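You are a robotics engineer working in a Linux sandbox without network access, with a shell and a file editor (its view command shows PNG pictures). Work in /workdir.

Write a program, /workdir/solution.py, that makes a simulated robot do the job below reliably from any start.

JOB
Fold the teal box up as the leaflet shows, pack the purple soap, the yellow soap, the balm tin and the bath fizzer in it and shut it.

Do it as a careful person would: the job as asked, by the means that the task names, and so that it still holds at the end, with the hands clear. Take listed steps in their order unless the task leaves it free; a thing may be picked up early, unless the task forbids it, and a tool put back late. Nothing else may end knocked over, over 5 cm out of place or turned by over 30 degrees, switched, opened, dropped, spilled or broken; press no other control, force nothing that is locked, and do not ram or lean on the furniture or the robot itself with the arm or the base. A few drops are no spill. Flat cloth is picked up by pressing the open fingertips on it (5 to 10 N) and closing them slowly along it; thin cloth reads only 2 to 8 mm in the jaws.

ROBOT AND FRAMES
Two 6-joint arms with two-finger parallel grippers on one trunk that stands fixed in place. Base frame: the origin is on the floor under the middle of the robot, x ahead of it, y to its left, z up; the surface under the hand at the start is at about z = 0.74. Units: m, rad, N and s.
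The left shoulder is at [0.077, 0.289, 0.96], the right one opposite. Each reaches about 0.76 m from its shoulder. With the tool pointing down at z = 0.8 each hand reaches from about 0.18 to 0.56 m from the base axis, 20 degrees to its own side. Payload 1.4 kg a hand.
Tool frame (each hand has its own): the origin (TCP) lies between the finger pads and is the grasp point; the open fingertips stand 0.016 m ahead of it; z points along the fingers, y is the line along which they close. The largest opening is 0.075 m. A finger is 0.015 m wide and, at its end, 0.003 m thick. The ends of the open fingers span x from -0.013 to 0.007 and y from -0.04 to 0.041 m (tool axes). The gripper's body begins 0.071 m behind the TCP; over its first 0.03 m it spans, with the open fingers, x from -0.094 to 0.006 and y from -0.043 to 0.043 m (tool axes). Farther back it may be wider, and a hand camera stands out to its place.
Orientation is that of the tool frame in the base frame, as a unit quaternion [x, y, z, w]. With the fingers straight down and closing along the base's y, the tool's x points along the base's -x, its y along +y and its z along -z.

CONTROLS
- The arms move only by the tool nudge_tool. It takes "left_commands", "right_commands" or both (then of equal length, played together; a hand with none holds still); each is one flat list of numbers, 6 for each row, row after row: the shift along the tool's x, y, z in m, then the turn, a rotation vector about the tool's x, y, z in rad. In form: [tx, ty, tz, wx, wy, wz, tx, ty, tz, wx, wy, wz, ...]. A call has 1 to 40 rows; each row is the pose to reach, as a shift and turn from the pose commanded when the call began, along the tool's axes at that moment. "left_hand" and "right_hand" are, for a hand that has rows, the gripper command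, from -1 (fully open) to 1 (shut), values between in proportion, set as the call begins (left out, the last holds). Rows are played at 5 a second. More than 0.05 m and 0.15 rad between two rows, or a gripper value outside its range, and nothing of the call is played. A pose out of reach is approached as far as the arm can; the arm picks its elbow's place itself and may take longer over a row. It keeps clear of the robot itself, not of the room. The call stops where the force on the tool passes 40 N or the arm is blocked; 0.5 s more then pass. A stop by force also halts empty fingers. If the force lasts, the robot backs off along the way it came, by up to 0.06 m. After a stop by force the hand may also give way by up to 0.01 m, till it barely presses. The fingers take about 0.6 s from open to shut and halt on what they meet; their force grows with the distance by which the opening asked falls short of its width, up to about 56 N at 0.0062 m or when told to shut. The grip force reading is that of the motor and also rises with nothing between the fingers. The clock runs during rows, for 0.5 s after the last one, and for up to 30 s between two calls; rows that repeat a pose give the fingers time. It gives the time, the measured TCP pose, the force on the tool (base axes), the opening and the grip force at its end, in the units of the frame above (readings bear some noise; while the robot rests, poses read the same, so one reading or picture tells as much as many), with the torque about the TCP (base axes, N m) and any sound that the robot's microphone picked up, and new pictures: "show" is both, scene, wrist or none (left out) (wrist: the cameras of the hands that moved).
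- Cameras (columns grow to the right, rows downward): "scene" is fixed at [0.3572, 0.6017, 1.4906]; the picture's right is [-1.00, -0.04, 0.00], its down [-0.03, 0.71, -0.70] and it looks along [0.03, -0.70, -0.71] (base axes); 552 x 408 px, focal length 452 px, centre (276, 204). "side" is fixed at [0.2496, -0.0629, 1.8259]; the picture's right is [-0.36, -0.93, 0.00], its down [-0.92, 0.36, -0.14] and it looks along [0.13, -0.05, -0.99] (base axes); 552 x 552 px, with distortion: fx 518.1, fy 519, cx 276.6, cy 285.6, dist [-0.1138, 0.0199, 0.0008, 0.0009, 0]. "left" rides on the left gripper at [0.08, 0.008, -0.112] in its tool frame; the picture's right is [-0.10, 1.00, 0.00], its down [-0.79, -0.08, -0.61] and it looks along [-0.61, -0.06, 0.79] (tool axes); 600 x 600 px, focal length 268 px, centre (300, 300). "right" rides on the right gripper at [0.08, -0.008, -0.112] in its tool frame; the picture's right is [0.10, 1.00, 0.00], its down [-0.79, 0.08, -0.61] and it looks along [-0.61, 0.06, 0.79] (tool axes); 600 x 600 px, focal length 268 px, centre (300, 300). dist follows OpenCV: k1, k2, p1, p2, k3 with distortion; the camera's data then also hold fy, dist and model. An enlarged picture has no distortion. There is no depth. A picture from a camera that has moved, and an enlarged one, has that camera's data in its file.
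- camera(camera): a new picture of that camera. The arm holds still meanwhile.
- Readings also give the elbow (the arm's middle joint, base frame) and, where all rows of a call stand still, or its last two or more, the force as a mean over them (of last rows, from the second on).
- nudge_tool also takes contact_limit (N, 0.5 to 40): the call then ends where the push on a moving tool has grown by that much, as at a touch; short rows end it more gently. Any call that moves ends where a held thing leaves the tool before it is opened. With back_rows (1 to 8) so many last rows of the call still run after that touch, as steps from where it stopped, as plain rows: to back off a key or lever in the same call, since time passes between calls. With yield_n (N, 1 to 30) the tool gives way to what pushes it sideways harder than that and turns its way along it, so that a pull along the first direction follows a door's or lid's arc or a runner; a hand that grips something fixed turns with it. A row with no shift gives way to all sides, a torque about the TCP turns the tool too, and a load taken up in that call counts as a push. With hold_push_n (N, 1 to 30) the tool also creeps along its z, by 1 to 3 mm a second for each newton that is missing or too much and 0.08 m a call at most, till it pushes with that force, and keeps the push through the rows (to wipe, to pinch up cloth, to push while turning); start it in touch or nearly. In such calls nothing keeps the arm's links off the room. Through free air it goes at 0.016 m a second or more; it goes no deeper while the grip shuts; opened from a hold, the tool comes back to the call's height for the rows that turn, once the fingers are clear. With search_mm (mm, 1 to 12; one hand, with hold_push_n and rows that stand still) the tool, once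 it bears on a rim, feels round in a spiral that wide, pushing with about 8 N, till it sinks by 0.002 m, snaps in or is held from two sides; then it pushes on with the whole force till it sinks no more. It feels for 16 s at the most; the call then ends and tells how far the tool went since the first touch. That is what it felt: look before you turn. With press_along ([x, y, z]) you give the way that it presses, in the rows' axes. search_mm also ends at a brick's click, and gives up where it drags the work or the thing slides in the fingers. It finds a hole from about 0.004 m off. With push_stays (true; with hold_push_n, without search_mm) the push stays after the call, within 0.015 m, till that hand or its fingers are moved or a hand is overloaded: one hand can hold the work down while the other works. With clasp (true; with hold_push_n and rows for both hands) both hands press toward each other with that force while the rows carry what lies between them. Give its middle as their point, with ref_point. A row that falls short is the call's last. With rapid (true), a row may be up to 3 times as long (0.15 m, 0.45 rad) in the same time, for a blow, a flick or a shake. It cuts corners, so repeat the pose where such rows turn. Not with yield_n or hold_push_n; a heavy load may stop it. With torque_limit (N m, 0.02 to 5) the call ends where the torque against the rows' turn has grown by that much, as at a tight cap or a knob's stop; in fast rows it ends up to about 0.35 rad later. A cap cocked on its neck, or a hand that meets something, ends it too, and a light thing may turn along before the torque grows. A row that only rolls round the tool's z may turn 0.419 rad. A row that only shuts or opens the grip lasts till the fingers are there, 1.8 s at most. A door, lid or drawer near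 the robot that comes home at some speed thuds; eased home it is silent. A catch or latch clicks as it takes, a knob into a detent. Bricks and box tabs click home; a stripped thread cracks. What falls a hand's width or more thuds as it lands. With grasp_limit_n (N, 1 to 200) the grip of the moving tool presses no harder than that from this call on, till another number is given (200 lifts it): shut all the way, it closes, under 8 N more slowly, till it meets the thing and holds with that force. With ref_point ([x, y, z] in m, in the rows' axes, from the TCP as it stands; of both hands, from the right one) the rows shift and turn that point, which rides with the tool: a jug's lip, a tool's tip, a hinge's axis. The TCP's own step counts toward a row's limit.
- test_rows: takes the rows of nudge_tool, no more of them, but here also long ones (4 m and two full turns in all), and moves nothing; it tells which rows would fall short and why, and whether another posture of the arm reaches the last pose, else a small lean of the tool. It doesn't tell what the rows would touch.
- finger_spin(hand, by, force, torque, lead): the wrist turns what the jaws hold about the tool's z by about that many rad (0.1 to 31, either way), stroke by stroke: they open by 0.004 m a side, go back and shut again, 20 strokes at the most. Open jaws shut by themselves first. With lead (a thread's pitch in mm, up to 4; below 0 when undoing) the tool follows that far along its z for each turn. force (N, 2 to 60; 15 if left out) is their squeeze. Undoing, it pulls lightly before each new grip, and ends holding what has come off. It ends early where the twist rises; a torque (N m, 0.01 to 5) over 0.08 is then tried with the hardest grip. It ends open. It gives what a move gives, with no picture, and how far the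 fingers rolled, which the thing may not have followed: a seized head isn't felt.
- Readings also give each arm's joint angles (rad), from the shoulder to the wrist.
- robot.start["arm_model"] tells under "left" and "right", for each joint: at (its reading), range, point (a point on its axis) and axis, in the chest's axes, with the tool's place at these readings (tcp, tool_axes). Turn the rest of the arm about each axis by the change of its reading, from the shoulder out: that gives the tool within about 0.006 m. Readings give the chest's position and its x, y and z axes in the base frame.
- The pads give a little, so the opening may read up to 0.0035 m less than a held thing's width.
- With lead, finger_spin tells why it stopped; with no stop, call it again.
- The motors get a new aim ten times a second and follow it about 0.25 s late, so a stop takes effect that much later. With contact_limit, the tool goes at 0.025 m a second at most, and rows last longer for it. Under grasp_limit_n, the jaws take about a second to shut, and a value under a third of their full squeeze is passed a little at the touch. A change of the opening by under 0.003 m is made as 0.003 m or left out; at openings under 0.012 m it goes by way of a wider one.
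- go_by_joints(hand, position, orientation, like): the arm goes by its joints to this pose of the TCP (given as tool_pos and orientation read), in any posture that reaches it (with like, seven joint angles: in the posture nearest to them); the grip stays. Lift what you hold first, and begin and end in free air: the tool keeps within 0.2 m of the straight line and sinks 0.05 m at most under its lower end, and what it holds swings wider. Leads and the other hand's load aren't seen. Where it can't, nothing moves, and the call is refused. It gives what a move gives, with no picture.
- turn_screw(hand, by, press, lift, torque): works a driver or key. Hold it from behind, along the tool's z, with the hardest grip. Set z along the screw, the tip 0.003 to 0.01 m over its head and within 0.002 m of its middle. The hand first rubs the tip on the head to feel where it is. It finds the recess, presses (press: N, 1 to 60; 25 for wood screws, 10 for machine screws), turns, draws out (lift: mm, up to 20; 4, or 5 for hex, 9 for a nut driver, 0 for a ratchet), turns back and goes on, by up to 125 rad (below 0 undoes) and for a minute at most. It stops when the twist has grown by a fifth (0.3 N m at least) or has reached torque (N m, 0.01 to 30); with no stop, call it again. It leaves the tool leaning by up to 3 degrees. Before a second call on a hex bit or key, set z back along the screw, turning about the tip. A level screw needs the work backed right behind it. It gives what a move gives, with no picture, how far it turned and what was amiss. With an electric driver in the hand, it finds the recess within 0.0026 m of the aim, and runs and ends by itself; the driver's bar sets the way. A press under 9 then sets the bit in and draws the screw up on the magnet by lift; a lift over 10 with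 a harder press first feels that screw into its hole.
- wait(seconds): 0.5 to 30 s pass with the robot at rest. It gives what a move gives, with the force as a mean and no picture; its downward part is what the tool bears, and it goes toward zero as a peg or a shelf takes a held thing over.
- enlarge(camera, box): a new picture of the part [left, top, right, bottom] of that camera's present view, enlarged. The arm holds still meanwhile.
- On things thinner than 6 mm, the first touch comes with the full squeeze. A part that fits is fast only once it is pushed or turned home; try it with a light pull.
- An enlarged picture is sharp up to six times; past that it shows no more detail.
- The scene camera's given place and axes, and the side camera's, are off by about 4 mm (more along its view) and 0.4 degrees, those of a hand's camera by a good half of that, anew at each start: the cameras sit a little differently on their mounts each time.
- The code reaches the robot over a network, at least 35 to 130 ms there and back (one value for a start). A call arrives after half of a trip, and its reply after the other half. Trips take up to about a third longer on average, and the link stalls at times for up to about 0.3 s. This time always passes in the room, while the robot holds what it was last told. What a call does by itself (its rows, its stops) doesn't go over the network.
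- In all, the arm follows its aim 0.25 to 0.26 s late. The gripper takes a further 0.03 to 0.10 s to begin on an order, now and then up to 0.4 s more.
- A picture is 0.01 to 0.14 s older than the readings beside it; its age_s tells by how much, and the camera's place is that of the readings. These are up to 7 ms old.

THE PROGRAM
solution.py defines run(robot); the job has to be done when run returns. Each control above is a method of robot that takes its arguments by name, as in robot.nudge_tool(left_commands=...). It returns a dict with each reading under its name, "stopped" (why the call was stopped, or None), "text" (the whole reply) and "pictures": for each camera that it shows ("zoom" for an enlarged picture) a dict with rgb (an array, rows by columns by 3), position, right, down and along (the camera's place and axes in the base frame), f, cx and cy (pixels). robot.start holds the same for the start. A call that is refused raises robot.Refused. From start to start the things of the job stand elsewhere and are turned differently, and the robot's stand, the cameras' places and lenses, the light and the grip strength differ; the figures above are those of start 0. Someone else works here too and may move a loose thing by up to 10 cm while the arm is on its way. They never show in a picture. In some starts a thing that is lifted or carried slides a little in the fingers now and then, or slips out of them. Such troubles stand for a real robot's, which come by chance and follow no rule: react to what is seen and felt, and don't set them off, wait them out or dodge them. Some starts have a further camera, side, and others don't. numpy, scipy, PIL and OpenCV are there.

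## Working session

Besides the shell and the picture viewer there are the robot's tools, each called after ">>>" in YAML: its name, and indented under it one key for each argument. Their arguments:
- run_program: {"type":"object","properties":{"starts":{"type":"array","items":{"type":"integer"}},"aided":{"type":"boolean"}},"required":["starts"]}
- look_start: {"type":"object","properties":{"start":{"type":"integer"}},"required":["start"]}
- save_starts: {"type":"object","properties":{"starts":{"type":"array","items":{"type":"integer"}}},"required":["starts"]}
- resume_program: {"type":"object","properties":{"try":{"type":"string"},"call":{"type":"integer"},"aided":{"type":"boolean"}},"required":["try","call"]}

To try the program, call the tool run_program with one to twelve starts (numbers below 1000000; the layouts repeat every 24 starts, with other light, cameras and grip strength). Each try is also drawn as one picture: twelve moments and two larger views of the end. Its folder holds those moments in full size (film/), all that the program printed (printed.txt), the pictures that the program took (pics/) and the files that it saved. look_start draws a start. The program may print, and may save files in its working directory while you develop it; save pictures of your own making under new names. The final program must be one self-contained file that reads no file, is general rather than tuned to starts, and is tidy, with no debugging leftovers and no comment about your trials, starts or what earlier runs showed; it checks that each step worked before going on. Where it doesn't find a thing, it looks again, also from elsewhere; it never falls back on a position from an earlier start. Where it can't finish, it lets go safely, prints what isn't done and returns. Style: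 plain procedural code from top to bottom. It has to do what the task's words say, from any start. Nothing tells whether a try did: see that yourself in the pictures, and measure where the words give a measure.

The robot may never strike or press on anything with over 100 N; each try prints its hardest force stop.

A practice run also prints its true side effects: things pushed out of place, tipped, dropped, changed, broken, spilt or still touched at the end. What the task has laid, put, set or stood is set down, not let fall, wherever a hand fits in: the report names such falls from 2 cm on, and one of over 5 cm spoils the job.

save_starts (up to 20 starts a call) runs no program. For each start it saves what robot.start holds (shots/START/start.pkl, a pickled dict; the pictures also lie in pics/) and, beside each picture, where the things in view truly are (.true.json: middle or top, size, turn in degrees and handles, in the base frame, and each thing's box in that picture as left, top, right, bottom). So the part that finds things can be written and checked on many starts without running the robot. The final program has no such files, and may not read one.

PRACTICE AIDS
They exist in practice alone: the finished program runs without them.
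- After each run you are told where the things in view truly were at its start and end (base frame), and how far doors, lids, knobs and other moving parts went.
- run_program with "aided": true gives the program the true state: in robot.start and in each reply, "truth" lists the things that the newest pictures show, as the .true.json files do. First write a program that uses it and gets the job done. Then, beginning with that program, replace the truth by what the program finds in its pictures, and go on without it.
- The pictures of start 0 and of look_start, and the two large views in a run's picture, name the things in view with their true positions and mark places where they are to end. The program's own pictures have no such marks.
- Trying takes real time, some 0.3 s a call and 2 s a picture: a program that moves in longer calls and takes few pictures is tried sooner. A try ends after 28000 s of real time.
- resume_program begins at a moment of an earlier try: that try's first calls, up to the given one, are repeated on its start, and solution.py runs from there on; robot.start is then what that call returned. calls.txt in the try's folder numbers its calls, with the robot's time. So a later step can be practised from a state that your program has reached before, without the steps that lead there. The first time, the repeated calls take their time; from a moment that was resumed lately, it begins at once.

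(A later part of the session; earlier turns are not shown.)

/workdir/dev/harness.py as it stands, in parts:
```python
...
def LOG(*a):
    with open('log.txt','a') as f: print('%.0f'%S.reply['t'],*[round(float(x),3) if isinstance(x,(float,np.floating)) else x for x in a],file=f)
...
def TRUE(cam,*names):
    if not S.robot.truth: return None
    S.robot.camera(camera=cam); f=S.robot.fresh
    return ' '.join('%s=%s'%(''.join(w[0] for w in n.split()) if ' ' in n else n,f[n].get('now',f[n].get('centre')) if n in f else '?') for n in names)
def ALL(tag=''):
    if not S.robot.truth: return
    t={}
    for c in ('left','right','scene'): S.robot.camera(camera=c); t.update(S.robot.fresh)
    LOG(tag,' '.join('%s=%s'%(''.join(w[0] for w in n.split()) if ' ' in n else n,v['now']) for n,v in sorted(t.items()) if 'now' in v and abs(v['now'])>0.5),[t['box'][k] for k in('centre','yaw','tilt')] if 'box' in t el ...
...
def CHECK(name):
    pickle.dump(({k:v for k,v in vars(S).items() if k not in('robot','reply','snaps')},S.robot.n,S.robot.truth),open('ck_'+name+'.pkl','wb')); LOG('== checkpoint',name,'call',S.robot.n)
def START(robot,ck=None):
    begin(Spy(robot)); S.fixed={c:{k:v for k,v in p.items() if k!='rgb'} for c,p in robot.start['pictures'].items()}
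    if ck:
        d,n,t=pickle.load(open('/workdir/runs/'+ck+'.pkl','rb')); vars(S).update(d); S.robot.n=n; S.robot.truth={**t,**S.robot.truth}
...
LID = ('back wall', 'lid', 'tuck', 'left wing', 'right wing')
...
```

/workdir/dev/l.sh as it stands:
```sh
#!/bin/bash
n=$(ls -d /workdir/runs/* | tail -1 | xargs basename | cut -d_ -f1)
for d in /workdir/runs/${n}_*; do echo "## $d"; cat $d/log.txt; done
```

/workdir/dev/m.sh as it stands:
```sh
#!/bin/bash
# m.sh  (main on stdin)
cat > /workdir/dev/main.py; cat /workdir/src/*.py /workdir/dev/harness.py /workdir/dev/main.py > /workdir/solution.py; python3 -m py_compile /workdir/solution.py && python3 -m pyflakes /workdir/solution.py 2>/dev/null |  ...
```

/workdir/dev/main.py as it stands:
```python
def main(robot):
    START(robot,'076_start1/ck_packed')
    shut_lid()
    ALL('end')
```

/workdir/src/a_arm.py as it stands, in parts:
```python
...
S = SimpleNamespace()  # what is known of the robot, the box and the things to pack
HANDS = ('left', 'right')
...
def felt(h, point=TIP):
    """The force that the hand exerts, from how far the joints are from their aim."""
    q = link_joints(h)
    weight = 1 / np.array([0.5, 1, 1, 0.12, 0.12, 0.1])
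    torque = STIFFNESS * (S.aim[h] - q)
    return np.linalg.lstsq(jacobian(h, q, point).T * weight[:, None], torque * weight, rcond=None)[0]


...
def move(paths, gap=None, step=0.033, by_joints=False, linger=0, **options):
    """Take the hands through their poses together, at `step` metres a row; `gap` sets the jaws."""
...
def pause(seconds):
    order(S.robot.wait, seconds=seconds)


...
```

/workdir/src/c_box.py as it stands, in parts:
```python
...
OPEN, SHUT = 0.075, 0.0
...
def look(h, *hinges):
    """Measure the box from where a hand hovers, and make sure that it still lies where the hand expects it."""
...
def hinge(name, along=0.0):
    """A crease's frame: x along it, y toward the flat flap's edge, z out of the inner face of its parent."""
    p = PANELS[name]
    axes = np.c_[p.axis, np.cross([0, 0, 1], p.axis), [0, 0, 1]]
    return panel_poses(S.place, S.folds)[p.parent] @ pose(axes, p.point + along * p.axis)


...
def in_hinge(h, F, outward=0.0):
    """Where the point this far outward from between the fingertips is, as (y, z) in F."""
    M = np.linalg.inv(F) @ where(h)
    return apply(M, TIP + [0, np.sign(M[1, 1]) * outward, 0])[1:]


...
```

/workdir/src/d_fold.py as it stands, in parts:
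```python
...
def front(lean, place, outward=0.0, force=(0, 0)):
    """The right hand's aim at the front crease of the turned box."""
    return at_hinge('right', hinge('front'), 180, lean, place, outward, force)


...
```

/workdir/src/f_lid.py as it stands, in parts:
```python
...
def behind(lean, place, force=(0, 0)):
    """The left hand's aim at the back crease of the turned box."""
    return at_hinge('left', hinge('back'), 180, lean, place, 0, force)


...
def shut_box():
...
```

```bash
cd /workdir; ls -d runs/06[0-7]*; for r in 064 065 066 067; do echo "## $r"; cut -c1-190 runs/${r}_*/log.txt | head -40; done; grep -n "def main" -A60 runs/067*/solution.py | cut -c1-200
```

```text
runs/060_start7
runs/061_start7
runs/062_start7
runs/063_start7
runs/064_start7
runs/065_start7
runs/066_start7
runs/067_start7
## 064
838 seen [ 0.3765 -0.0654  1.5773] 55.197
842 taken bw=90.6 lid=64.8 tuck=56.8 lw=88.7 rw=90.8 box=[0.377, -0.065, 0.741] tuck=56.8 [-0.0382  0.0676] [ 0.1 -0.4 -1.3] [-0.003   0.0916] [ 0.2  0.2 -0.3]
846 stop bw=90.5 lid=64.8 tuck=56.9 lw=88.7 rw=90.8 box=[0.377, -0.065, 0.741] tuck=56.9 [ 0.0127 -0.0021] [ -0.1  -0.1 -13.6] [-0.003   0.0916] [ 0.2  0.2 -0.4]
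848 (24, 50) bw=90.5 lid=67.1 tuck=58.5 lw=88.7 rw=90.8 box=[0.377, -0.065, 0.741] tuck=58.5 [ 0.0127 -0.0021] [ -0.   -0.1 -13.7] [-0.0025  0.0846] [ 0.3  0.9 -0.1]
849 (23, 65) bw=84.8 lid=73.5 tuck=64.1 lw=88.7 rw=90.8 box=[0.377, -0.065, 0.741] tuck=64.1 [ 0.0127 -0.0021] [ -0.   -0.1 -13.7] [-0.0073  0.0808] [ 0.5  1.6 -0.9]
850 (22, 80) bw=84.7 lid=75.5 tuck=70.7 lw=88.7 rw=90.7 box=[0.378, -0.061, 0.741] tuck=70.7 [ 0.0128 -0.0021] [ -0.   -0.2 -13.7] [-0.0125  0.0754] [ 0.2  1.9 -1.2]
852 (21, 95) bw=85.1 lid=77.6 tuck=71.3 lw=88.6 rw=90.5 box=[0.378, -0.061, 0.741] tuck=71.4 [ 0.0127 -0.0021] [ -0.   -0.1 -13.7] [-0.0149  0.072 ] [-0.3  2.6 -1. ]
853 (18, 100) bw=85.5 lid=79.7 tuck=74.2 lw=88.5 rw=90.3 box=[0.378, -0.061, 0.741] tuck=74.2 [ 0.0127 -0.0021] [ -0.   -0.1 -13.7] [-0.0161  0.0651] [-0.2  3.2 -0.8]
855 (14, 100) bw=85.7 lid=81.0 tuck=74.2 lw=88.4 rw=90.2 box=[0.378, -0.061, 0.741] tuck=74.2 [ 0.0127 -0.0021] [ -0.   -0.1 -13.7] [-0.0155  0.0604] [ 0.3  4.1 -2.6]
857 (11, 98) bw=85.7 lid=81.0 tuck=74.2 lw=88.4 rw=90.2 box=[0.378, -0.061, 0.741] tuck=74.2 [ 0.0127 -0.0022] [ -0.   -0.1 -13.7] [-0.0132  0.0552] [ 1.   5.5 -6.5]
860 out bw=90.6 lid=82.8 tuck=54.9 lw=88.4 rw=90.2 box=[0.378, -0.061, 0.741] tuck=52.9 [ 0.0127 -0.0021] [ -0.   -0.1 -13.7] [0.0141 0.049 ] [ 0.1  0.1 -3.9]
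861 down bw=90.6 lid=86.3 tuck=29.6 lw=88.4 rw=90.2 box=[0.378, -0.061, 0.741] tuck=29.5 [ 0.0127 -0.0021] [ -0.   -0.1 -13.7] [0.0156 0.0401] [-0.1 -0.3 -4.6]
865 off bw=82.7 lid=67.1 tuck=45.4 lw=88.4 rw=90.2 box=[0.378, -0.061, 0.741] tuck=45.4 [0.0419 0.1088] [-0.2 -0.1  0.2] [0.0228 0.1008] [ 0.2 -0.3 -0.6]
867  bw=50.2 fw=89.3 iw=90.9 lbe=85.9 lfe=89.5 ls=89.1 lw=88.4 lid=49.0 rw=90.2 tuck=50.3 wt=88.2 [[0.377, -0.054, 0.741], 1.0, 0]
898  bw=50.2 fw=89.3 iw=90.9 lbe=85.9 ls=89.1 lw=88.4 lid=49.0 rw=90.2 tuck=50.3 wt=88.2 [[0.377, -0.054, 0.741], 1.0, 0]
929  bw=50.2 fw=89.3 iw=90.9 lbe=85.9 ls=89.1 lw=88.4 lid=49.0 rw=90.2 tuck=50.3 wt=88.2 [[0.377, -0.054, 0.741], 1.0, 0]
## 065
838 seen [ 0.3764 -0.0654  1.5764] 55.179
842 taken bw=90.6 lid=64.6 tuck=57.4 lw=88.7 rw=90.8 box=[0.377, -0.065, 0.741] tuck=57.4 [-0.0381  0.0677] [ 0.1 -0.5 -1.3] [-0.0027  0.0909] [0.1 0.1 0.1]
849 stop bw=90.6 lid=64.5 tuck=57.5 lw=88.7 rw=90.8 box=[0.377, -0.065, 0.741] tuck=57.5 [ 0.0096 -0.0025] [ -0.1   0.4 -18.8] [-0.0024  0.0917] [-0.   0.1 -0.3]
850 (25, 50) bw=90.3 lid=65.4 tuck=63.4 lw=88.7 rw=90.8 box=[0.377, -0.065, 0.741] tuck=63.4 [ 0.0097 -0.0025] [ -0.1   0.4 -18.8] [-0.0049  0.0882] [ 0.2  1.6 -0.9]
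852 (25, 65) bw=90.3 lid=64.9 tuck=80.1 lw=88.7 rw=90.8 box=[0.377, -0.065, 0.741] tuck=80.1 [ 0.0098 -0.0025] [ -0.1   0.4 -18.8] [-0.0106  0.0856] [ 0.2  3.  -1.4]
853 (25, 80) bw=90.3 lid=65.5 tuck=101.0 lw=88.7 rw=90.8 box=[0.377, -0.065, 0.741] tuck=101.0 [ 0.0098 -0.0025] [ -0.1   0.4 -18.8] [-0.0183  0.0826] [ 0.2  4.  -1.4]
854 (24, 95) bw=90.3 lid=64.5 tuck=101.7 lw=88.7 rw=90.8 box=[0.377, -0.065, 0.741] tuck=101.8 [ 0.0098 -0.0025] [ -0.2   0.4 -18.8] [-0.0206  0.0844] [ 0.2  5.3 -4. ]
854 !!STOP 699 None ['roached as far as the arm can: row 1 (row 1: the arm would meet the other arm; short by 0.007 m and 0.017 rad)']
855 =100); pause(30); ALL(); pause(30); ALL()
    ~~~~~~~^^
  File "solution.py", line 1372, in tuck_in
    push_along('right', [astride(rise, slope, 0, 1)], 5.5, 0.008)
    ~~~~~~~~~~^^^^^^^^^^^^^^^^^^^^^^^^^^^^^^^^^^^^^^^^^^^^^^^^^^^
  File "solution.py", line 237, in push_along
    move({h: pressing(h, M, force * min(1, most / (np.linalg.norm(force) + 1e-6)))}, step=step)
    ~~~~^^^^^^^^^^^^^^^^^^^^^^^^^^^^^^^^^^^^^^^^^^^^^^^^^^^^^^^^^^^^^^^^^^^^^^^^^^^^^^^^^^^^^^^
  File "solution.py", line 217, in move
    play_rows({h: r + r[-1:] * linger for h, r in rows.items()}, gap, options)
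    ~~~~~~~~~^^^^^^^^^^^^^^^^^^^^^^^^^^^^^^^^^^^^^^^^^^^^^^^^^^^^^^^^^^^^^^^^^
  File "solution.py", line 1439, in play_rows
    _play(rows, gap, options)
    ~~~~~^^^^^^^^^^^^^^^^^^^^
  File "solution.py", line 199, in play_rows
    raise Failed('a move was cut short')
<run_path>.Failed: a move was cut short

## 066
838 seen [ 0.3763 -0.0652  1.5771] 55.247
843 taken bw=90.6 lid=64.8 tuck=56.6 lw=88.7 rw=90.8 box=[0.377, -0.065, 0.741] tuck=56.6 [-0.0384  0.0678] [ 0.1 -0.5 -1.3] [-0.0032  0.0915] [ 0.2  0.1 -0.2]
848 stop bw=90.5 lid=64.8 tuck=56.6 lw=88.7 rw=90.8 box=[0.377, -0.065, 0.741] tuck=56.6 [ 0.0095 -0.003 ] [ -0.2   0.5 -18.7] [-0.0031  0.0915] [ 0.2  0.2 -0.3]
850 (25, 50) bw=89.0 lid=66.7 tuck=64.1 lw=88.7 rw=90.8 box=[0.377, -0.065, 0.741] tuck=64.1 [ 0.0096 -0.0031] [ -0.2   0.6 -18.6] [-0.0064  0.0879] [ 0.3  1.3 -0.6]
852 (25, 65) bw=89.0 lid=66.1 tuck=77.3 lw=88.7 rw=90.8 box=[0.377, -0.065, 0.741] tuck=77.3 [ 0.0096 -0.0031] [ -0.2   0.6 -18.6] [-0.011   0.0857] [ 0.2  2.7 -0.9]
853 (24, 80) bw=89.0 lid=67.6 tuck=93.4 lw=88.7 rw=90.8 box=[0.377, -0.065, 0.741] tuck=93.4 [ 0.0096 -0.0031] [ -0.2   0.6 -18.6] [-0.0158  0.0806] [ 0.3  3.9 -1.6]
854 (22, 92) bw=89.0 lid=68.8 tuck=110.1 lw=88.7 rw=90.8 box=[0.377, -0.065, 0.741] tuck=110.1 [ 0.0096 -0.0031] [ -0.2   0.5 -18.7] [-0.0215  0.0759] [ 0.5  4.5 -1.8]
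856 (19, 98) bw=89.0 lid=71.7 tuck=111.6 lw=88.7 rw=90.8 box=[0.377, -0.065, 0.741] tuck=111.6 [ 0.0096 -0.0031] [ -0.2   0.5 -18.7] [-0.0224  0.0687] [ 0.7  4.8 -1.6]
857 (16, 100) bw=89.0 lid=75.4 tuck=111.7 lw=88.7 rw=90.8 box=[0.377, -0.065, 0.741] tuck=111.7 [ 0.0096 -0.0031] [ -0.2   0.5 -18.7] [-0.021   0.0603] [ 0.7  4.7 -1. ]
857 !!STOP 704 stopped in row 3 (right hand): the held thing left the tool; the commanded pose is now the measured one []
859 =100); pause(30); ALL(); pause(30); ALL()
    ~~~~~~~^^
  File "solution.py", line 1372, in tuck_in
    push_along('right', [astride(rise, slope, 0, 1)], 5.5, 0.008)
    ~~~~~~~~~~^^^^^^^^^^^^^^^^^^^^^^^^^^^^^^^^^^^^^^^^^^^^^^^^^^^
  File "solution.py", line 237, in push_along
    move({h: pressing(h, M, force * min(1, most / (np.linalg.norm(force) + 1e-6)))}, step=step)
    ~~~~^^^^^^^^^^^^^^^^^^^^^^^^^^^^^^^^^^^^^^^^^^^^^^^^^^^^^^^^^^^^^^^^^^^^^^^^^^^^^^^^^^^^^^^
  File "solution.py", line 217, in move
    play_rows({h: r + r[-1:] * linger for h, r in rows.items()}, gap, options)
    ~~~~~~~~~^^^^^^^^^^^^^^^^^^^^^^^^^^^^^^^^^^^^^^^^^^^^^^^^^^^^^^^^^^^^^^^^^
  File "solution.py", line 1439, in play_rows
    _play(rows, gap, options)
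    ~~~~~^^^^^^^^^^^^^^^^^^^^
  File "solution.py", line 199, in play_rows
    raise Failed('a move was cut short')
<run_path>.Failed: a move was cut short

## 067
838 seen [ 0.3763 -0.0653  1.5766] 55.122
843 taken bw=90.6 lid=64.7 tuck=57.7 lw=88.7 rw=90.8 box=[0.377, -0.065, 0.741] tuck=57.7 [-0.0382  0.0679] [ 0.1 -0.6 -1.4] [-0.0059  0.0929] [ 0.1  0.5 -0.4]
848 stop bw=90.5 lid=64.7 tuck=57.9 lw=88.7 rw=90.8 box=[0.377, -0.065, 0.741] tuck=57.9 [ 0.009  -0.0025] [ -0.1   0.4 -18.9] [-0.0057  0.0924] [-0.1  0.4 -0.3]
850 (25, 52) bw=89.4 lid=66.2 tuck=62.8 lw=88.7 rw=90.8 box=[0.377, -0.065, 0.741] tuck=62.8 [ 0.009  -0.0025] [ -0.1   0.4 -18.9] [-0.0085  0.0895] [ 0.2  1.6 -1.1]
851 (25, 66) bw=89.4 lid=67.2 tuck=79.9 lw=88.7 rw=90.8 box=[0.377, -0.065, 0.741] tuck=79.9 [ 0.0091 -0.0025] [ -0.1   0.4 -18.9] [-0.0116  0.0829] [ 0.3  2.6 -0.7]
853 (24, 80) bw=89.4 lid=66.7 tuck=96.7 lw=88.7 rw=90.8 box=[0.377, -0.065, 0.741] tuck=96.7 [ 0.0091 -0.0025] [ -0.1   0.4 -18.9] [-0.0173  0.0812] [ 0.4  3.5 -1.2]
854 (22, 92) bw=89.3 lid=68.8 tuck=106.8 lw=88.7 rw=90.8 box=[0.377, -0.065, 0.741] tuck=106.9 [ 0.0091 -0.0025] [ -0.1   0.4 -18.9] [-0.0201  0.0758] [ 0.6  4.5 -1.8]
855 (19, 98) bw=89.3 lid=72.5 tuck=109.3 lw=88.7 rw=90.8 box=[0.377, -0.065, 0.741] tuck=109.3 [ 0.0091 -0.0025] [ -0.1   0.4 -18.9] [-0.0207  0.0666] [ 0.7  4.6 -0.6]
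857 (16, 100) bw=89.3 lid=74.5 tuck=109.8 lw=88.7 rw=90.8 box=[0.377, -0.065, 0.741] tuck=109.8 [ 0.0091 -0.0025] [ -0.1   0.4 -18.9] [-0.02    0.0617] [ 0.9  5.  -0.1]
858 (13, 100) bw=89.3 lid=76.7 tuck=110.9 lw=88.7 rw=90.8 box=[0.377, -0.065, 0.741] tuck=110.9 [ 0.0091 -0.0025] [ -0.1   0.4 -18.9] [-0.0196  0.0561] [ 1.2  5.1 -0.3]
860 (12, 98) bw=89.3 lid=77.6 tuck=111.5 lw=88.7 rw=90.8 box=[0.377, -0.065, 0.741] tuck=111.5 [ 0.0091 -0.0025] [ -0.1   0.4 -18.9] [-0.0196  0.054 ] [1.3 4.6 0.2]
862 out bw=89.1 lid=78.1 tuck=94.3 lw=88.7 rw=90.8 box=[0.377, -0.065, 0.741] tuck=94.3 [ 0.009  -0.0025] [ -0.2   0.5 -18.9] [0.0105 0.0564] [-0.3 -0.7 -0. ]
866 out bw=89.0 lid=78.1 tuck=94.3 lw=88.7 rw=90.8 box=[0.377, -0.065, 0.741] tuck=94.3 [ 0.009  -0.0025] [ -0.2   0.5 -18.9] [0.0105 0.0563] [-0.3 -0.7 -0. ]
871 down bw=88.8 lid=92.0 tuck=88.0 lw=88.7 rw=90.8 box=[0.377, -0.065, 0.741] tuck=88.0 [ 0.009  -0.0025] [ -0.2   0.5 -18.9] [0.0095 0.0349] [ 0.  -0.4 -1. ]
875 off bw=88.8 lid=92.0 tuck=87.9 lw=88.7 rw=90.8 box=[0.377, -0.065, 0.741] tuck=87.9 [0.041  0.1097] [ 0.  -0.1  0.1] [0.0161 0.101 ] [0.  0.  0.5]
877  bw=88.8 fw=89.3 iw=90.9 lbe=89.4 lfe=89.5 ls=89.1 lw=88.7 lid=92.0 rs=89.1 rw=90.8 tuck=87.9 wt=88.2 [[0.377, -0.065, 0.741], 1.0, 0]
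908  bw=88.8 fw=89.3 iw=90.9 lbe=89.4 ls=89.1 lw=88.7 lid=92.0 rs=89.1 rw=90.8 tuck=87.9 wt=88.2 [[0.377, -0.065, 0.741], 1.0, 0]
939  bw=88.8 fw=89.3 iw=90.9 lbe=89.4 ls=89.1 lw=88.7 lid=92.0 rs=89.1 rw=90.8 tuck=87.9 wt=88.2 [[0.377, -0.065, 0.741], 1.0, 0]
1452:def main(robot):
1453-    START(robot,'061_start7/ck_hooked'); S.max_stops=2
1454-    tuck_in(); go_home(); ALL(); SNAP('end',half=100); pause(30); ALL(); pause(30); ALL()
```

View /workdir/runs/077_start1/film.png

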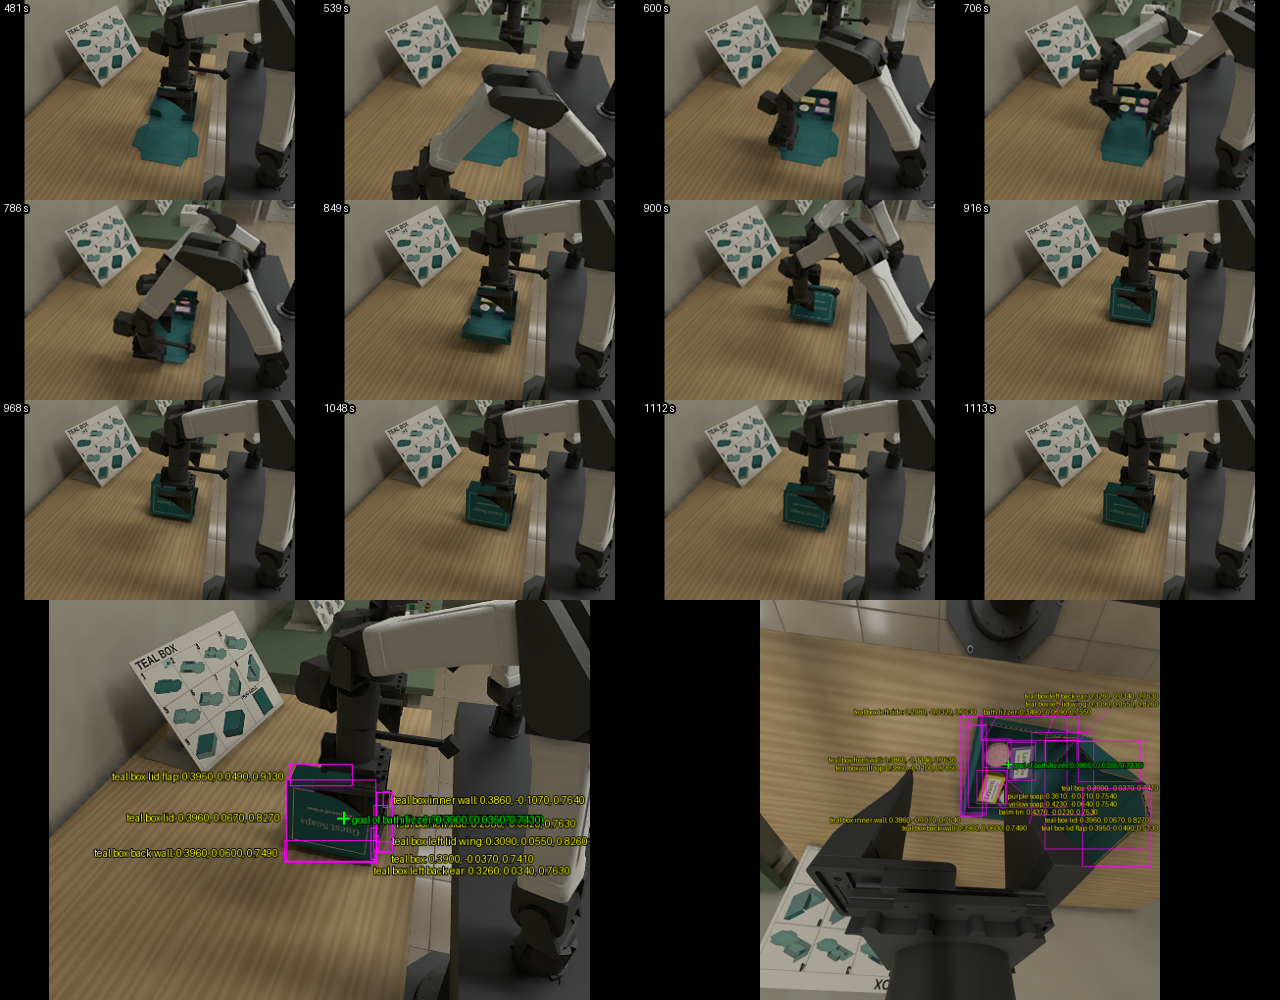

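```bash
cd /workdir; for r in 058 059 060 061; do echo "## $r"; cut -c1-210 runs/${r}_*/log.txt | head -34; done; grep -n "def main" -A45 runs/061*/solution.py | cut -c1-220
```

```text
## 058
801 12 bw=8.5 lid=7.0 tuck=86.5 lw=88.7 rw=90.8 [-0.1 -0.8  1.1] [  0.7  -0.8 -14.8]
803 24 bw=15.4 lid=12.7 tuck=77.7 lw=88.7 rw=90.8 [-0.1 -1.6  0.8] [  0.7  -0.8 -14.8]
804 34 bw=24.9 lid=13.4 tuck=70.5 lw=88.7 rw=90.8 [-0.2 -2.4 -0.1] [  0.7  -0.8 -14.8]
805 40 bw=30.1 lid=14.2 tuck=66.6 lw=88.7 rw=90.8 [-0.4 -3.3 -1. ] [  0.7  -0.8 -14.8]
814 12 bw=0.0 lid=12.5 tuck=89.8 lw=88.7 rw=90.8 [ 0.2 -1.   1.6] [  0.6  -0.4 -15.5]
816 24 bw=0.0 lid=25.3 tuck=80.5 lw=88.7 rw=90.8 [ 0.2 -1.9  1.1] [  0.5  -0.4 -15.5]
817 36 bw=0.0 lid=37.3 tuck=72.2 lw=88.7 rw=90.8 [ 0.1 -2.8 -0.1] [  0.6  -0.4 -15.5]
818 46 bw=0.0 lid=46.8 tuck=65.8 lw=88.7 rw=90.8 [-0.2 -3.8 -1.4] [  0.6  -0.4 -15.5]
819 52 bw=-0.0 lid=53.8 tuck=60.1 lw=88.7 rw=90.8 [-0.5 -4.2 -3.4] [  0.5  -0.4 -15.4]
827 free bw=3.2 lid=20.4 tuck=83.8 lw=88.7 rw=90.8
827  bw=3.2 lbe=85.3 ls=89.1 lw=88.7 lid=20.4 rbe=85.2 rs=89.1 rw=90.8 tuck=83.8 wt=88.2 [[0.377, -0.071, 0.741], 1.0, 0]
827 == checkpoint lid call 676
834 0.125 bw=9.9 lid=26.4 tuck=83.8 lw=88.7 rw=90.8 [0.1253 0.0507] [ 0.1 -0.4 -0.2]
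836 0.095 bw=13.9 lid=33.2 tuck=83.8 lw=88.7 rw=90.8 [0.0958 0.0608] [-0.3 -0.4 -0.5]
837 0.06 bw=20.1 lid=38.8 tuck=83.8 lw=88.7 rw=90.8 [0.0632 0.0619] [-0.2 -1.3 -0.3]
839 0.025 bw=36.4 lid=51.1 tuck=83.8 lw=88.7 rw=90.8 [0.0291 0.0665] [ 0.2 -2.8 -0.8]
840 0 bw=61.6 lid=49.6 tuck=83.8 lw=88.7 rw=90.8 [-0.0022  0.0753] [-0.2 -1.5 -0.6]
841 -0.02 bw=76.0 lid=48.3 tuck=83.8 lw=88.7 rw=90.8 [-0.0216  0.0773] [-0.3 -1.  -1.4]
843 -0.032 bw=86.3 lid=48.3 tuck=83.8 lw=88.7 rw=90.8 [-0.035   0.0746] [-0.4 -0.3 -2.2]
844 -0.042 bw=90.6 lid=53.8 tuck=83.8 lw=88.7 rw=90.8 [-0.0426  0.0695] [-0.5 -0.2 -3.5]
846 -0.052 bw=90.6 lid=72.6 tuck=83.8 lw=88.7 rw=90.8 [-0.049   0.0579] [-0.7 -0.  -2.8]
847 -0.062 bw=90.6 lid=75.3 tuck=83.8 lw=88.7 rw=90.8 [-0.0504  0.0567] [-0.8 -1.9 -4.8]
848 -0.075 bw=90.7 lid=75.2 tuck=83.7 lw=88.7 rw=90.8 [-0.0517  0.0566] [-0.8 -5.8 -9.3]
850 5 bw=90.6 lid=75.3 tuck=83.5 lw=88.7 rw=90.8 [-0.0514  0.0565] [-0.4 -4.8 -9.8]
852 10 bw=90.6 lid=75.3 tuck=83.1 lw=88.7 rw=90.8 [-0.0506  0.0555] [ -0.5  -4.3 -14.7]
853 16 bw=90.6 lid=75.4 tuck=82.5 lw=88.7 rw=90.8 [-0.0498  0.0546] [ -0.7  -3.6 -20.5]
857 !!LIMIT left joint 3 8.6 call 711 shut_lid
860 !!LIMIT left joint 4 3.7 call 712 go_home
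862  bw=50.2 fw=89.3 iw=90.9 lbe=85.9 ls=89.1 lw=88.7 lid=43.4 rw=90.8 tuck=82.6 wt=88.2 [[0.378, -0.083, 0.741], 2.0, 0]
883  bw=50.2 fw=89.3 iw=90.9 lbe=85.9 ls=89.1 lw=88.7 lid=43.4 rw=90.8 tuck=82.6 wt=88.2 [[0.378, -0.083, 0.741], 2.0, 0]
## 059
839 -0.036 bw=88.1 lid=46.4 tuck=83.8 lw=88.7 rw=90.8 box=[0.378, -0.082, 0.741] [-0.0375  0.0761] [-0.1 -0.5 -1.2] [ 0.0109 -0.0039] [  0.4   0.2 -12. ]
840 -0.048 bw=90.6 lid=52.7 tuck=83.8 lw=88.7 rw=90.8 box=[0.378, -0.082, 0.741] [-0.0441  0.0715] [-0.2 -1.1 -1.9] [ 0.0109 -0.004 ] [  0.4   0.1 -11.9]
842 -0.056 bw=90.6 lid=65.2 tuck=83.8 lw=88.7 rw=90.8 box=[0.378, -0.082, 0.741] [-0.0495  0.0642] [-0.2 -2.  -2.5] [ 0.0109 -0.0039] [  0.4   0.2 -12.1]
845 rest bw=90.6 lid=70.1 tuck=83.8 lw=88.7 rw=90.8 box=[0.377, -0.092, 0.741] [-0.0613  0.0611] [ 0.  -1.3 -2.2] [0.0179 0.0523] [ 0.1 -0.1  0.2]
847 0.004 bw=90.6 lid=69.6 tuck=100.1 lw=88.7 rw=90.8 box=[0.377, -0.092, 0.741] [-0.0613  0.0616] [ 0.  -1.4 -2.4] [0.0056 0.0506] [-0.2  0.1  0.5]
848 -0.004 bw=90.6 lid=69.5 tuck=113.6 lw=88.7 rw=90.8 box=[0.377, -0.092, 0.741] [-0.0613  0.0616] [ 0.  -1.4 -2.4] [-0.0028  0.05  ] [-1.1 -0.3  1.2]
850 -0.01 bw=90.6 lid=69.4 tuck=122.8 lw=88.7 rw=? box=[0.377, -0.092, 0.741] [-0.0611  0.0615] [-0.  -1.4 -2.4] [-0.0087  0.051 ] [-1.6 -0.4  1.4]
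851 0.057 bw=90.6 lid=69.4 tuck=122.9 lw=88.7 rw=? box=[0.377, -0.092, 0.741] [-0.0611  0.0615] [ 0.4 -2.  -3.9] [-0.0087  0.051 ] [-1.6 -0.4  1.4]
852 0.054 bw=90.6 lid=69.4 tuck=123.0 lw=88.7 rw=? box=[0.377, -0.093, 0.741] [-0.0607  0.0611] [ 1.  -2.9 -6.2] [-0.0086  0.051 ] [-1.6 -0.3  1.4]
855 3 bw=90.6 lid=90.2 tuck=96.1 lw=88.7 rw=? box=[0.377, -0.093, 0.741] [-0.0635  0.0466] [ 0.4 -0.2 -3.4] [0.022  0.0685] [-0.   0.6  0.1]
857 7 bw=90.6 lid=92.2 tuck=96.1 lw=88.7 rw=? box=[0.377, -0.093, 0.741] [-0.0629  0.0442] [ 0.2  0.2 -6.5] [0.022  0.0685] [-0.   0.6  0.1]
859 12 bw=90.6 lid=92.2 tuck=96.1 lw=88.7 rw=? box=[0.377, -0.093, 0.741] [-0.0625  0.0437] [  0.1   0.4 -11.3] [0.022  0.0685] [-0.   0.6  0.1]
859 == checkpoint down call 719
859 !!STOP 720 None ['roached as far as the arm can: row 8 (row 8: the arm would meet the other arm; short by 0.003 m and 0.035 rad)']
861 obot)
         ~~~~^^^^^^^
  File "solution.py", line 1431, in main
    shut_lid(); ALL(); SNAP('end',half=100); pause(20); ALL()
    ~~~~~~~~^^
  File "solution.py", line 1352, in shut_lid
    move({'right': [front(20, (-0.02, 0.07)), front(20, (-0.02, 0.047)), front(20, (-0.02, 0.046), force=(0, -12))]}, step=0.015, linger=2)
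    ~~~~^^^^^^^^^^^^^^^^^^^^^^^^^^^^^^^^^^^^^^^^^^^^^^^^^^^^^^^^^^^^^^^^^^^^^^^^^^^^^^^^^^^^^^^^^^^^^^^^^^^^^^^^^^^^^^^^^^^^^^^^^^^^^^^^^^^
  File "solution.py", line 217, in move
    play_rows({h: r + r[-1:] * linger for h, r in rows.items()}, gap, options)
    ~~~~~~~~~^^^^^^^^^^^^^^^^^^^^^^^^^^^^^^^^^^^^^^^^^^^^^^^^^^^^^^^^^^^^^^^^^
  File "solution.py", line 1417, in play_rows
    _play(rows, gap, options)
    ~~~~~^^^^^^^^^^^^^^^^^^^^
  File "solution.py", line 199, in play_rows
    raise Failed('a move was cut short')
<run_path>.Failed: a move was cut short

## 060
861 hard bw=90.6 lid=92.2 tuck=96.2 lw=88.7 rw=90.8 [-0.0605  0.0409] [  0.1   0.8 -20.9]
867 0.046 bw=88.1 lid=88.8 tuck=96.0 lw=88.7 rw=90.8 [-0.0616  0.0495] [ 0.5  0.1 -1.5]
868 0.05 bw=87.8 lid=85.7 tuck=96.0 lw=88.7 rw=90.8 [-0.0611  0.0521] [ 0.5  0.2 -1. ]
870 0.055 bw=86.6 lid=79.2 tuck=96.0 lw=88.7 rw=90.8 [-0.0595  0.0579] [ 0.5 -0.1 -1.5]
871 0.06 bw=85.9 lid=77.4 tuck=96.0 lw=88.7 rw=90.8 [-0.0588  0.0595] [ 0.3  0.2 -0.3]
873 0.07 bw=83.3 lid=69.5 tuck=96.0 lw=88.7 rw=90.8 [-0.0577  0.0695] [ 0.2  0.1 -0.4]
875 0.08 bw=81.0 lid=64.4 tuck=96.0 lw=88.7 rw=90.8 [-0.0579  0.0784] [ 0.2  0.2 -0.1]
882  bw=52.9 fw=89.3 iw=90.9 ls=89.4 lw=88.7 lid=56.4 rs=89.4 rw=90.8 tuck=96.0 wt=88.2 [[0.377, -0.093, 0.741], 1.0, 0]
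## 061
745 tuck 2 0.064 tuck=7.8
746 tuck 8 0.063 tuck=19.3
748 tuck 14 0.062 tuck=32.0
750 tuck 18 0.057 tuck=39.5
755 creased 14.019 tuck=16.3
765 up tuck=40.1 [0.0249 0.012 ] [ 0.8 -2.8  2.1] [  0.8  -1.3 -24.5]
766 up tuck=53.4 [0.0202 0.0192] [ 1.3 -2.9  3. ] [  0.8  -1.3 -24.6]
768 up tuck=69.1 [0.0122 0.0265] [ 1.8 -3.3  2. ] [  0.8  -1.3 -24.6]
768 up tuck=78.4 [0.0062 0.0276] [ 2.  -4.   0.5] [  0.8  -1.3 -24.5]
769 up tuck=94.6 [-0.0018  0.0271] [ 2.2 -4.9 -2.3] [  0.8  -1.3 -24.6]
770 up tuck=103.9 [-0.0054  0.0241] [ 2.  -4.8 -2.8] [  0.8  -1.3 -24.5]
775 set tuck 61.052 [ 0.3774 -0.0565  1.5782] tuck=54.8
775 == checkpoint flaps call 623
792 14 bw=8.8 lid=6.6 tuck=57.5 lw=88.7 rw=90.8 [-0.1  0.9  0.5] [  0.7  -0.7 -14.9]
794 28 bw=18.9 lid=11.7 tuck=55.3 lw=88.7 rw=90.8 [0.  0.9 1.4] [  0.7  -0.7 -14.9]
796 38 bw=28.6 lid=12.0 tuck=54.3 lw=88.7 rw=90.8 [0.2 0.8 1.9] [  0.7  -0.6 -15.1]
797 46 bw=36.6 lid=12.0 tuck=53.3 lw=88.7 rw=90.8 [0.3 0.7 2.3] [  0.7  -0.6 -15.1]
807 12 bw=0.0 lid=11.4 tuck=59.9 lw=88.7 rw=90.8 [0.  0.5 1. ] [  0.6  -0.4 -15.4]
809 24 bw=0.0 lid=23.6 tuck=58.6 lw=88.7 rw=90.8 [0.3 0.4 1.5] [  0.6  -0.4 -15.4]
811 36 bw=0.0 lid=36.0 tuck=56.8 lw=88.7 rw=90.8 [0.3 0.2 1.1] [  0.6  -0.4 -15.4]
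812 46 bw=0.0 lid=45.1 tuck=57.2 lw=88.7 rw=90.8 [ 0.3 -0.2  1. ] [  0.6  -0.4 -15.6]
813 52 bw=0.0 lid=51.1 tuck=56.5 lw=88.7 rw=90.8 [ 0.3 -0.6  1.1] [  0.6  -0.4 -15.6]
821 free bw=3.4 lid=19.4 tuck=54.9 lw=88.7 rw=90.8
821  bw=3.4 lbe=85.4 ls=89.1 lw=88.7 lid=19.4 rbe=85.2 rs=89.1 rw=90.8 tuck=54.9 wt=88.2 [[0.377, -0.057, 0.741], 1.0, 0]
821 == checkpoint lid call 659
832 -0.036 bw=87.2 lid=44.7 tuck=54.7 lw=88.7 rw=90.8 box=[0.377, -0.065, 0.741] [-0.0373  0.0778] [-0.4 -0.6 -1.1] [ 0.0111 -0.0036] [  0.2   0.3 -12.2]
833 -0.046 bw=90.6 lid=48.5 tuck=54.7 lw=88.7 rw=90.8 box=[0.377, -0.065, 0.741] [-0.0439  0.0739] [-0.5 -1.6 -2.6] [ 0.011  -0.0036] [  0.2   0.2 -12.1]
837 rest bw=90.6 lid=54.7 tuck=54.7 lw=88.7 rw=90.8 box=[0.377, -0.065, 0.741] [-0.0467  0.0701] [ 0.1 -1.2 -2.4] [0.0343 0.0684] [ 0.  -0.4  0.7]
837 == checkpoint hooked call 674
838 0.016 bw=90.6 lid=54.7 tuck=54.7 lw=? rw=90.8 box=[0.377, -0.065, 0.741] [-0.0467  0.0701] [ 0.1 -1.2 -2.4] [0.0163 0.0735] [-0.  -0.2  0.2]
840 0.006 bw=90.6 lid=54.8 tuck=56.7 lw=? rw=90.8 box=[0.377, -0.065, 0.741] [-0.0467  0.0701] [ 0.1 -1.2 -2.4] [0.0082 0.0659] [ 0.1  0.4 -0.2]
841 -0.003 bw=90.6 lid=54.8 tuck=73.4 lw=? rw=90.8 box=[0.377, -0.065, 0.741] [-0.0467  0.0701] [ 0.1 -1.2 -2.4] [0.0012 0.0567] [-0.1  1.1  0.8]
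844 -0.01 bw=90.6 lid=54.9 tuck=73.4 lw=? rw=90.8 box=[0.377, -0.065, 0.741] [-0.0467  0.0701] [ 0.1 -1.2 -2.4] [-0.0096  0.0555] [0.1 1.4 0. ]
846 4 bw=90.6 lid=54.9 tuck=73.3 lw=? rw=90.8 box=[0.377, -0.065, 0.741] [-0.0465  0.0699] [-0.2 -1.  -5.3] [-0.0094  0.0554] [-0.   1.4  0.1]
1439:def main(robot):
1440-    START(robot,'057_start7/ck_leftwing'); S.max_stops=3
1441-    move({'right':aside('right')},by_joints=True)
1442-    crease2('left','tuck',0.035,0,180)
1443-    fold_over2('left','tuck',0.035,0,180,holder_at(0.165,0,Rx(25)@DOWN),0.5,14,104)
1444-    CHECK('flaps')
1445-    crease_lid(); ALL(); CHECK('lid')
1446-    shut_lid(); tuck_in(); ALL(); SNAP('end',half=100); pause(30); ALL()
```

```bash
cd /workdir; dev/m.sh <<'EOF'
def T(tag):
    S.robot.camera(camera='scene'); b=S.robot.fresh.get('box',{})
    LOG(tag, TRUE('left', *LID,'left back ear'), b.get('centre'), b.get('tilt'), in_hinge('left', hinge('back')), felt('left').round(1))
def raise_lid():
    move({'left': behind(45, (0.23, 0.13)), 'right': front(35, (0.008, 0.07))}, {h: SHUT for h in HANDS}, by_joints=True)
    move({'left': [behind(60, place) for place in ((0.23, 0.04), (0.19, 0.032), (0.15, 0.032))],
          'right': [front(35, (0.008, 0.012)), front(35, (0.008, 0)), front(35, (0.008, 0), force=(0, -12))]}, step=0.02)
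    for lean, y, z, n in ((60, 0.125, 0.043, 0), (60, 0.09, 0.05, 0.3), (60, 0.06, 0.052, 0.8), (58, 0.035, 0.05, 1.5), (55, 0.018, 0.044, 2.2), (50, 0.004, 0.037, 3), (48, 0.002, 0.036, 4)):
        move({'left': behind(lean, (y, z), (-n, 0))}, step=0.012); T(y)
    pause(5); T('held')
    for lean, y, z, n in ((45, 0.002, 0.048, 2.5), (42, -0.005, 0.06, 1.5), (38, -0.018, 0.066, 1), (36, -0.03, 0.066, 1)):
        move({'left': behind(lean, (y, z), (-n, -0.5))}, step=0.012); T(y)
    move({'right': [front(35, (0.008, 0.002)), front(25, (0.035, 0.02)), front(15, (0.035, 0.07))]}, step=0.02)
    move({'right': front(15, (0.04, 0.13))}, {'right': 0.034})
    S.folds.update(back=90, lid=55)
    look('right', 'lid')
    LOG('raised', S.place, S.folds['lid']); T('')
    CHECK('raised')
def main(robot):
    START(robot,'077_start1/ck_lid')
    shut_box()
    ALL('end')
EOF
```

```text
(no output)
```

>>> resume_program:
  try: "077_start1"
  call: 584
  aided: true

```text
start 1: the program ran to its end; ended at 882 s after 50 calls; force stops 0; side effects: gift box lid is still touched; picture: runs/078_start1/film.png
truly, at the start (base frame, m): teal box middle [0.417, 0.082, 0.741], turned -86.0 degrees; purple soap middle [0.517, 0.274, 0.751], turned 9.0 degrees; teal box inside top [0.418, 0.082, 0.743], turned -86.0 degrees; yellow soap middle [0.409, -0.383, 0.751], turned 153.0 degrees; balm tin middle [0.338, 0.294, 0.75], turned -80.0 degrees; bath fizzer middle [0.62, -0.145, 0.752], turned -24.0 degrees; teal box left front ear middle [0.309, 0.188, 0.741], turned to -0.0 degrees (shut 90.0, open 0.0); teal box left side middle [0.409, 0.194, 0.741], turned to 0.0 degrees (shut 90.0, open 0.0); teal box front wall middle [0.319, 0.075, 0.741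], turned to -0.0 degrees (shut 90.0, open 0.0); teal box wall top middle [0.294, 0.074, 0.741], turned to -0.0 degrees (shut 90.0, open 0.0); teal box inner wall middle [0.269, 0.072, 0.741], turned to 0.0 degrees (shut 90.0, open 0.0); teal box left back ear middle [0.507, 0.2, 0.741], turned to 0.0 degrees (shut 90.0, open 0.0); teal box right front ear middle [0.324, -0.038, 0.741], turned to -0.0 degrees (shut 90.0, open 0.0); teal box back wall middle [0.515, 0.088, 0.741], turned to -0.0 degrees (shut 90.0, open 0.0); teal box right side middle [0.424, -0.031, 0.741], turned to 0.0 degrees (shut 90.0, open 0.0); teal box left lid wing middle [0.604, 0.197, 0.741], turned to 0.0 degrees (shut 90.0, open 0.0)
truly, at the end (base frame, m): teal box middle [0.37, -0.121, 0.747], turned 2.0 degrees; purple soap middle [0.328, -0.125, 0.759], turned 5.0 degrees; teal box inside top [0.37, -0.119, 0.748], turned 2.0 degrees; yellow soap middle [0.407, -0.167, 0.756], turned -178.0 degrees; balm tin middle [0.413, -0.124, 0.758], turned -78.0 degrees; bath fizzer middle [0.33, -0.168, 0.757], turned -120.0 degrees; teal box lid middle [0.365, 0.0, 0.854], turned to 30.9 degrees (shut 90.0, open 0.0); teal box back wall middle [0.366, -0.029, 0.768], turned to 42.8 degrees (shut 90.0, open 0.0); teal box right back ear middle [0.434, -0.044, 0.774], turned to 84.8 degrees (shut 90.0, open 0.0); teal box right lid wing middle [0.452, -0.011, 0.86], turned to 92.4 degrees (shut 90.0, open 0.0); teal box left back ear middle [0.299, -0.05, 0.774], turned to 85.0 degrees (shut 90.0, open 0.0); teal box wall top middle [0.373, -0.197, 0.785], turned to 88.0 degrees (shut 90.0, open 0.0); teal box left lid wing middle [0.279, -0.019, 0.86], turned to 93.2 degrees (shut 90.0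, open 0.0); teal box lid flap middle [0.365, 0.003, 0.935], turned to 57.9 degrees (shut 90.0, open 0.0); teal box inner wall middle [0.373, -0.192, 0.764], turned to 91.0 degrees (shut 90.0, open 0.0); teal box front wall middle [0.373, -0.199, 0.763], turned to 89.3 degrees (shut 90.0, open 0.0)
truly, parts that move: teal box left front ear turns from 90 (shut) to 0 (open) degrees: -0 at the start, -0 to 89.5 on the way, 89.5 at the end; teal box left side turns from 90 (shut) to 0 (open) degrees: 0 at the start, 0 to 89.1 on the way, 89 at the end; teal box front wall turns from 90 (shut) to 0 (open) degrees: -0 at the start, -0 to 89.3 on the way, 89.3 at the end; teal box wall top turns from 90 (shut) to 0 (open) degrees: -0 at the start, -0 to 90 on the way, 88 at the end; teal box inner wall turns from 90 (shut) to 0 (open) degrees: 0 at the start, 0 to 91 on the way, 91 at the end; teal box left back ear turns from 90 (shut) to 0 (open) degrees: 0 at the start, 0 to 86.3 on the way, 85 at the end; teal box right front ear turns from 90 (shut) to 0 (open) degrees: -0 at the start, -0 to -0 on the way, -0 at the end; teal box back wall turns from 90 (shut) to 0 (open) degrees: -0 at the start, -0.1 to 54.3 on the way, 42.8 at the end
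```

```bash
cd /workdir; dev/l.sh | cut -c1-200
```

```text
## /workdir/runs/078_start1
850 state [44616, 30688, 17563, 12997, 9915, 12679]
851 found [ 0.3751 -0.0614  1.6007] {'back': 7, 'lid': 17}
851 lid bw=2.7 fw=89.3 iw=89.1 lbe=83.5 ls=89.1 lw=93.3 lid=20.0 rw=92.4 tuck=58.3 wt=89.9 [[0.377, -0.061, 0.741], 2.0, 0]
859 0.125 bw=7.9 lid=25.1 tuck=58.1 lw=93.3 rw=92.4 lbe=? [0.377, -0.061, 0.741] 0 [0.1258 0.0416] [-1.1  0.2  0.1]
860 0.09 bw=12.3 lid=32.8 tuck=58.1 lw=93.3 rw=92.4 lbe=? [0.377, -0.061, 0.741] 0 [0.0904 0.0491] [-0.  -0.3 -0. ]
862 0.06 bw=16.8 lid=40.5 tuck=58.2 lw=93.3 rw=92.4 lbe=83.5 [0.377, -0.066, 0.741] 0 [0.0612 0.0507] [-0.7 -0.6 -0. ]
863 0.035 bw=22.4 lid=42.1 tuck=58.1 lw=93.3 rw=92.4 lbe=83.5 [0.377, -0.067, 0.747] 4 [0.0386 0.0481] [-0.3 -2.7  0.2]
864 0.018 bw=23.7 lid=29.8 tuck=? lw=93.3 rw=92.4 lbe=83.5 [0.378, -0.067, 0.751] 7 [0.0265 0.0386] [-0.4 -5.6 -0.4]
866 0.004 bw=27.5 lid=39.7 tuck=? lw=93.3 rw=92.4 lbe=83.5 [0.377, -0.067, 0.744] 2 [0.0267 0.0228] [ -0.  -11.3  -1.3]
867 0.002 bw=31.3 lid=39.9 tuck=? lw=93.3 rw=92.4 lbe=83.5 [0.377, -0.067, 0.741] 0 [0.0255 0.0204] [  0.2 -12.   -1.1]
873 held bw=33.8 lid=36.9 tuck=? lw=93.3 rw=92.4 lbe=83.5 [0.377, -0.067, 0.741] 0 [0.0244 0.0221] [  0.4 -12.1  -1.6]
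874 0.002 bw=51.5 lid=21.2 tuck=? lw=93.3 rw=92.4 lbe=86.0 [0.376, -0.067, 0.749] 6 [0.0074 0.0403] [-0.2 -2.9  1. ]
876 -0.005 bw=51.4 lid=21.2 tuck=? lw=93.3 rw=92.4 lbe=86.0 [0.377, -0.068, 0.754] 10 [0.0046 0.0519] [-0.  -3.7  0.2]
877 -0.018 bw=54.1 lid=21.0 tuck=? lw=93.3 rw=92.4 lbe=86.3 [0.376, -0.069, 0.758] 13 [-0.002   0.0563] [ 0.7 -5.4 -0.4]
878 -0.03 bw=54.3 lid=21.1 tuck=? lw=? rw=92.4 lbe=86.3 [0.375, -0.069, 0.762] 16 [-0.0095  0.0547] [ 0.1 -5.4 -0.3]
882 !!LOOK False 0 [9] call 634
882 Traceback (most recent call last):
  File "solution.py", line 1494, in run
    try: main(robot)
         ~~~~^^^^^^^
  File "solution.py", line 1544, in main
    shut_box()
    ~~~~~~~~^^
  File "solution.py", line 1407, in shut_box
    raise_lid()
    ~~~~~~~~~^^
  File "solution.py", line 1539, in raise_lid
    look('right', 'lid')
    ~~~~^^^^^^^^^^^^^^^^
  File "solution.py", line 752, in look
    raise Failed('the box was lost from sight')
<run_path>.Failed: the box was lost from sight
```

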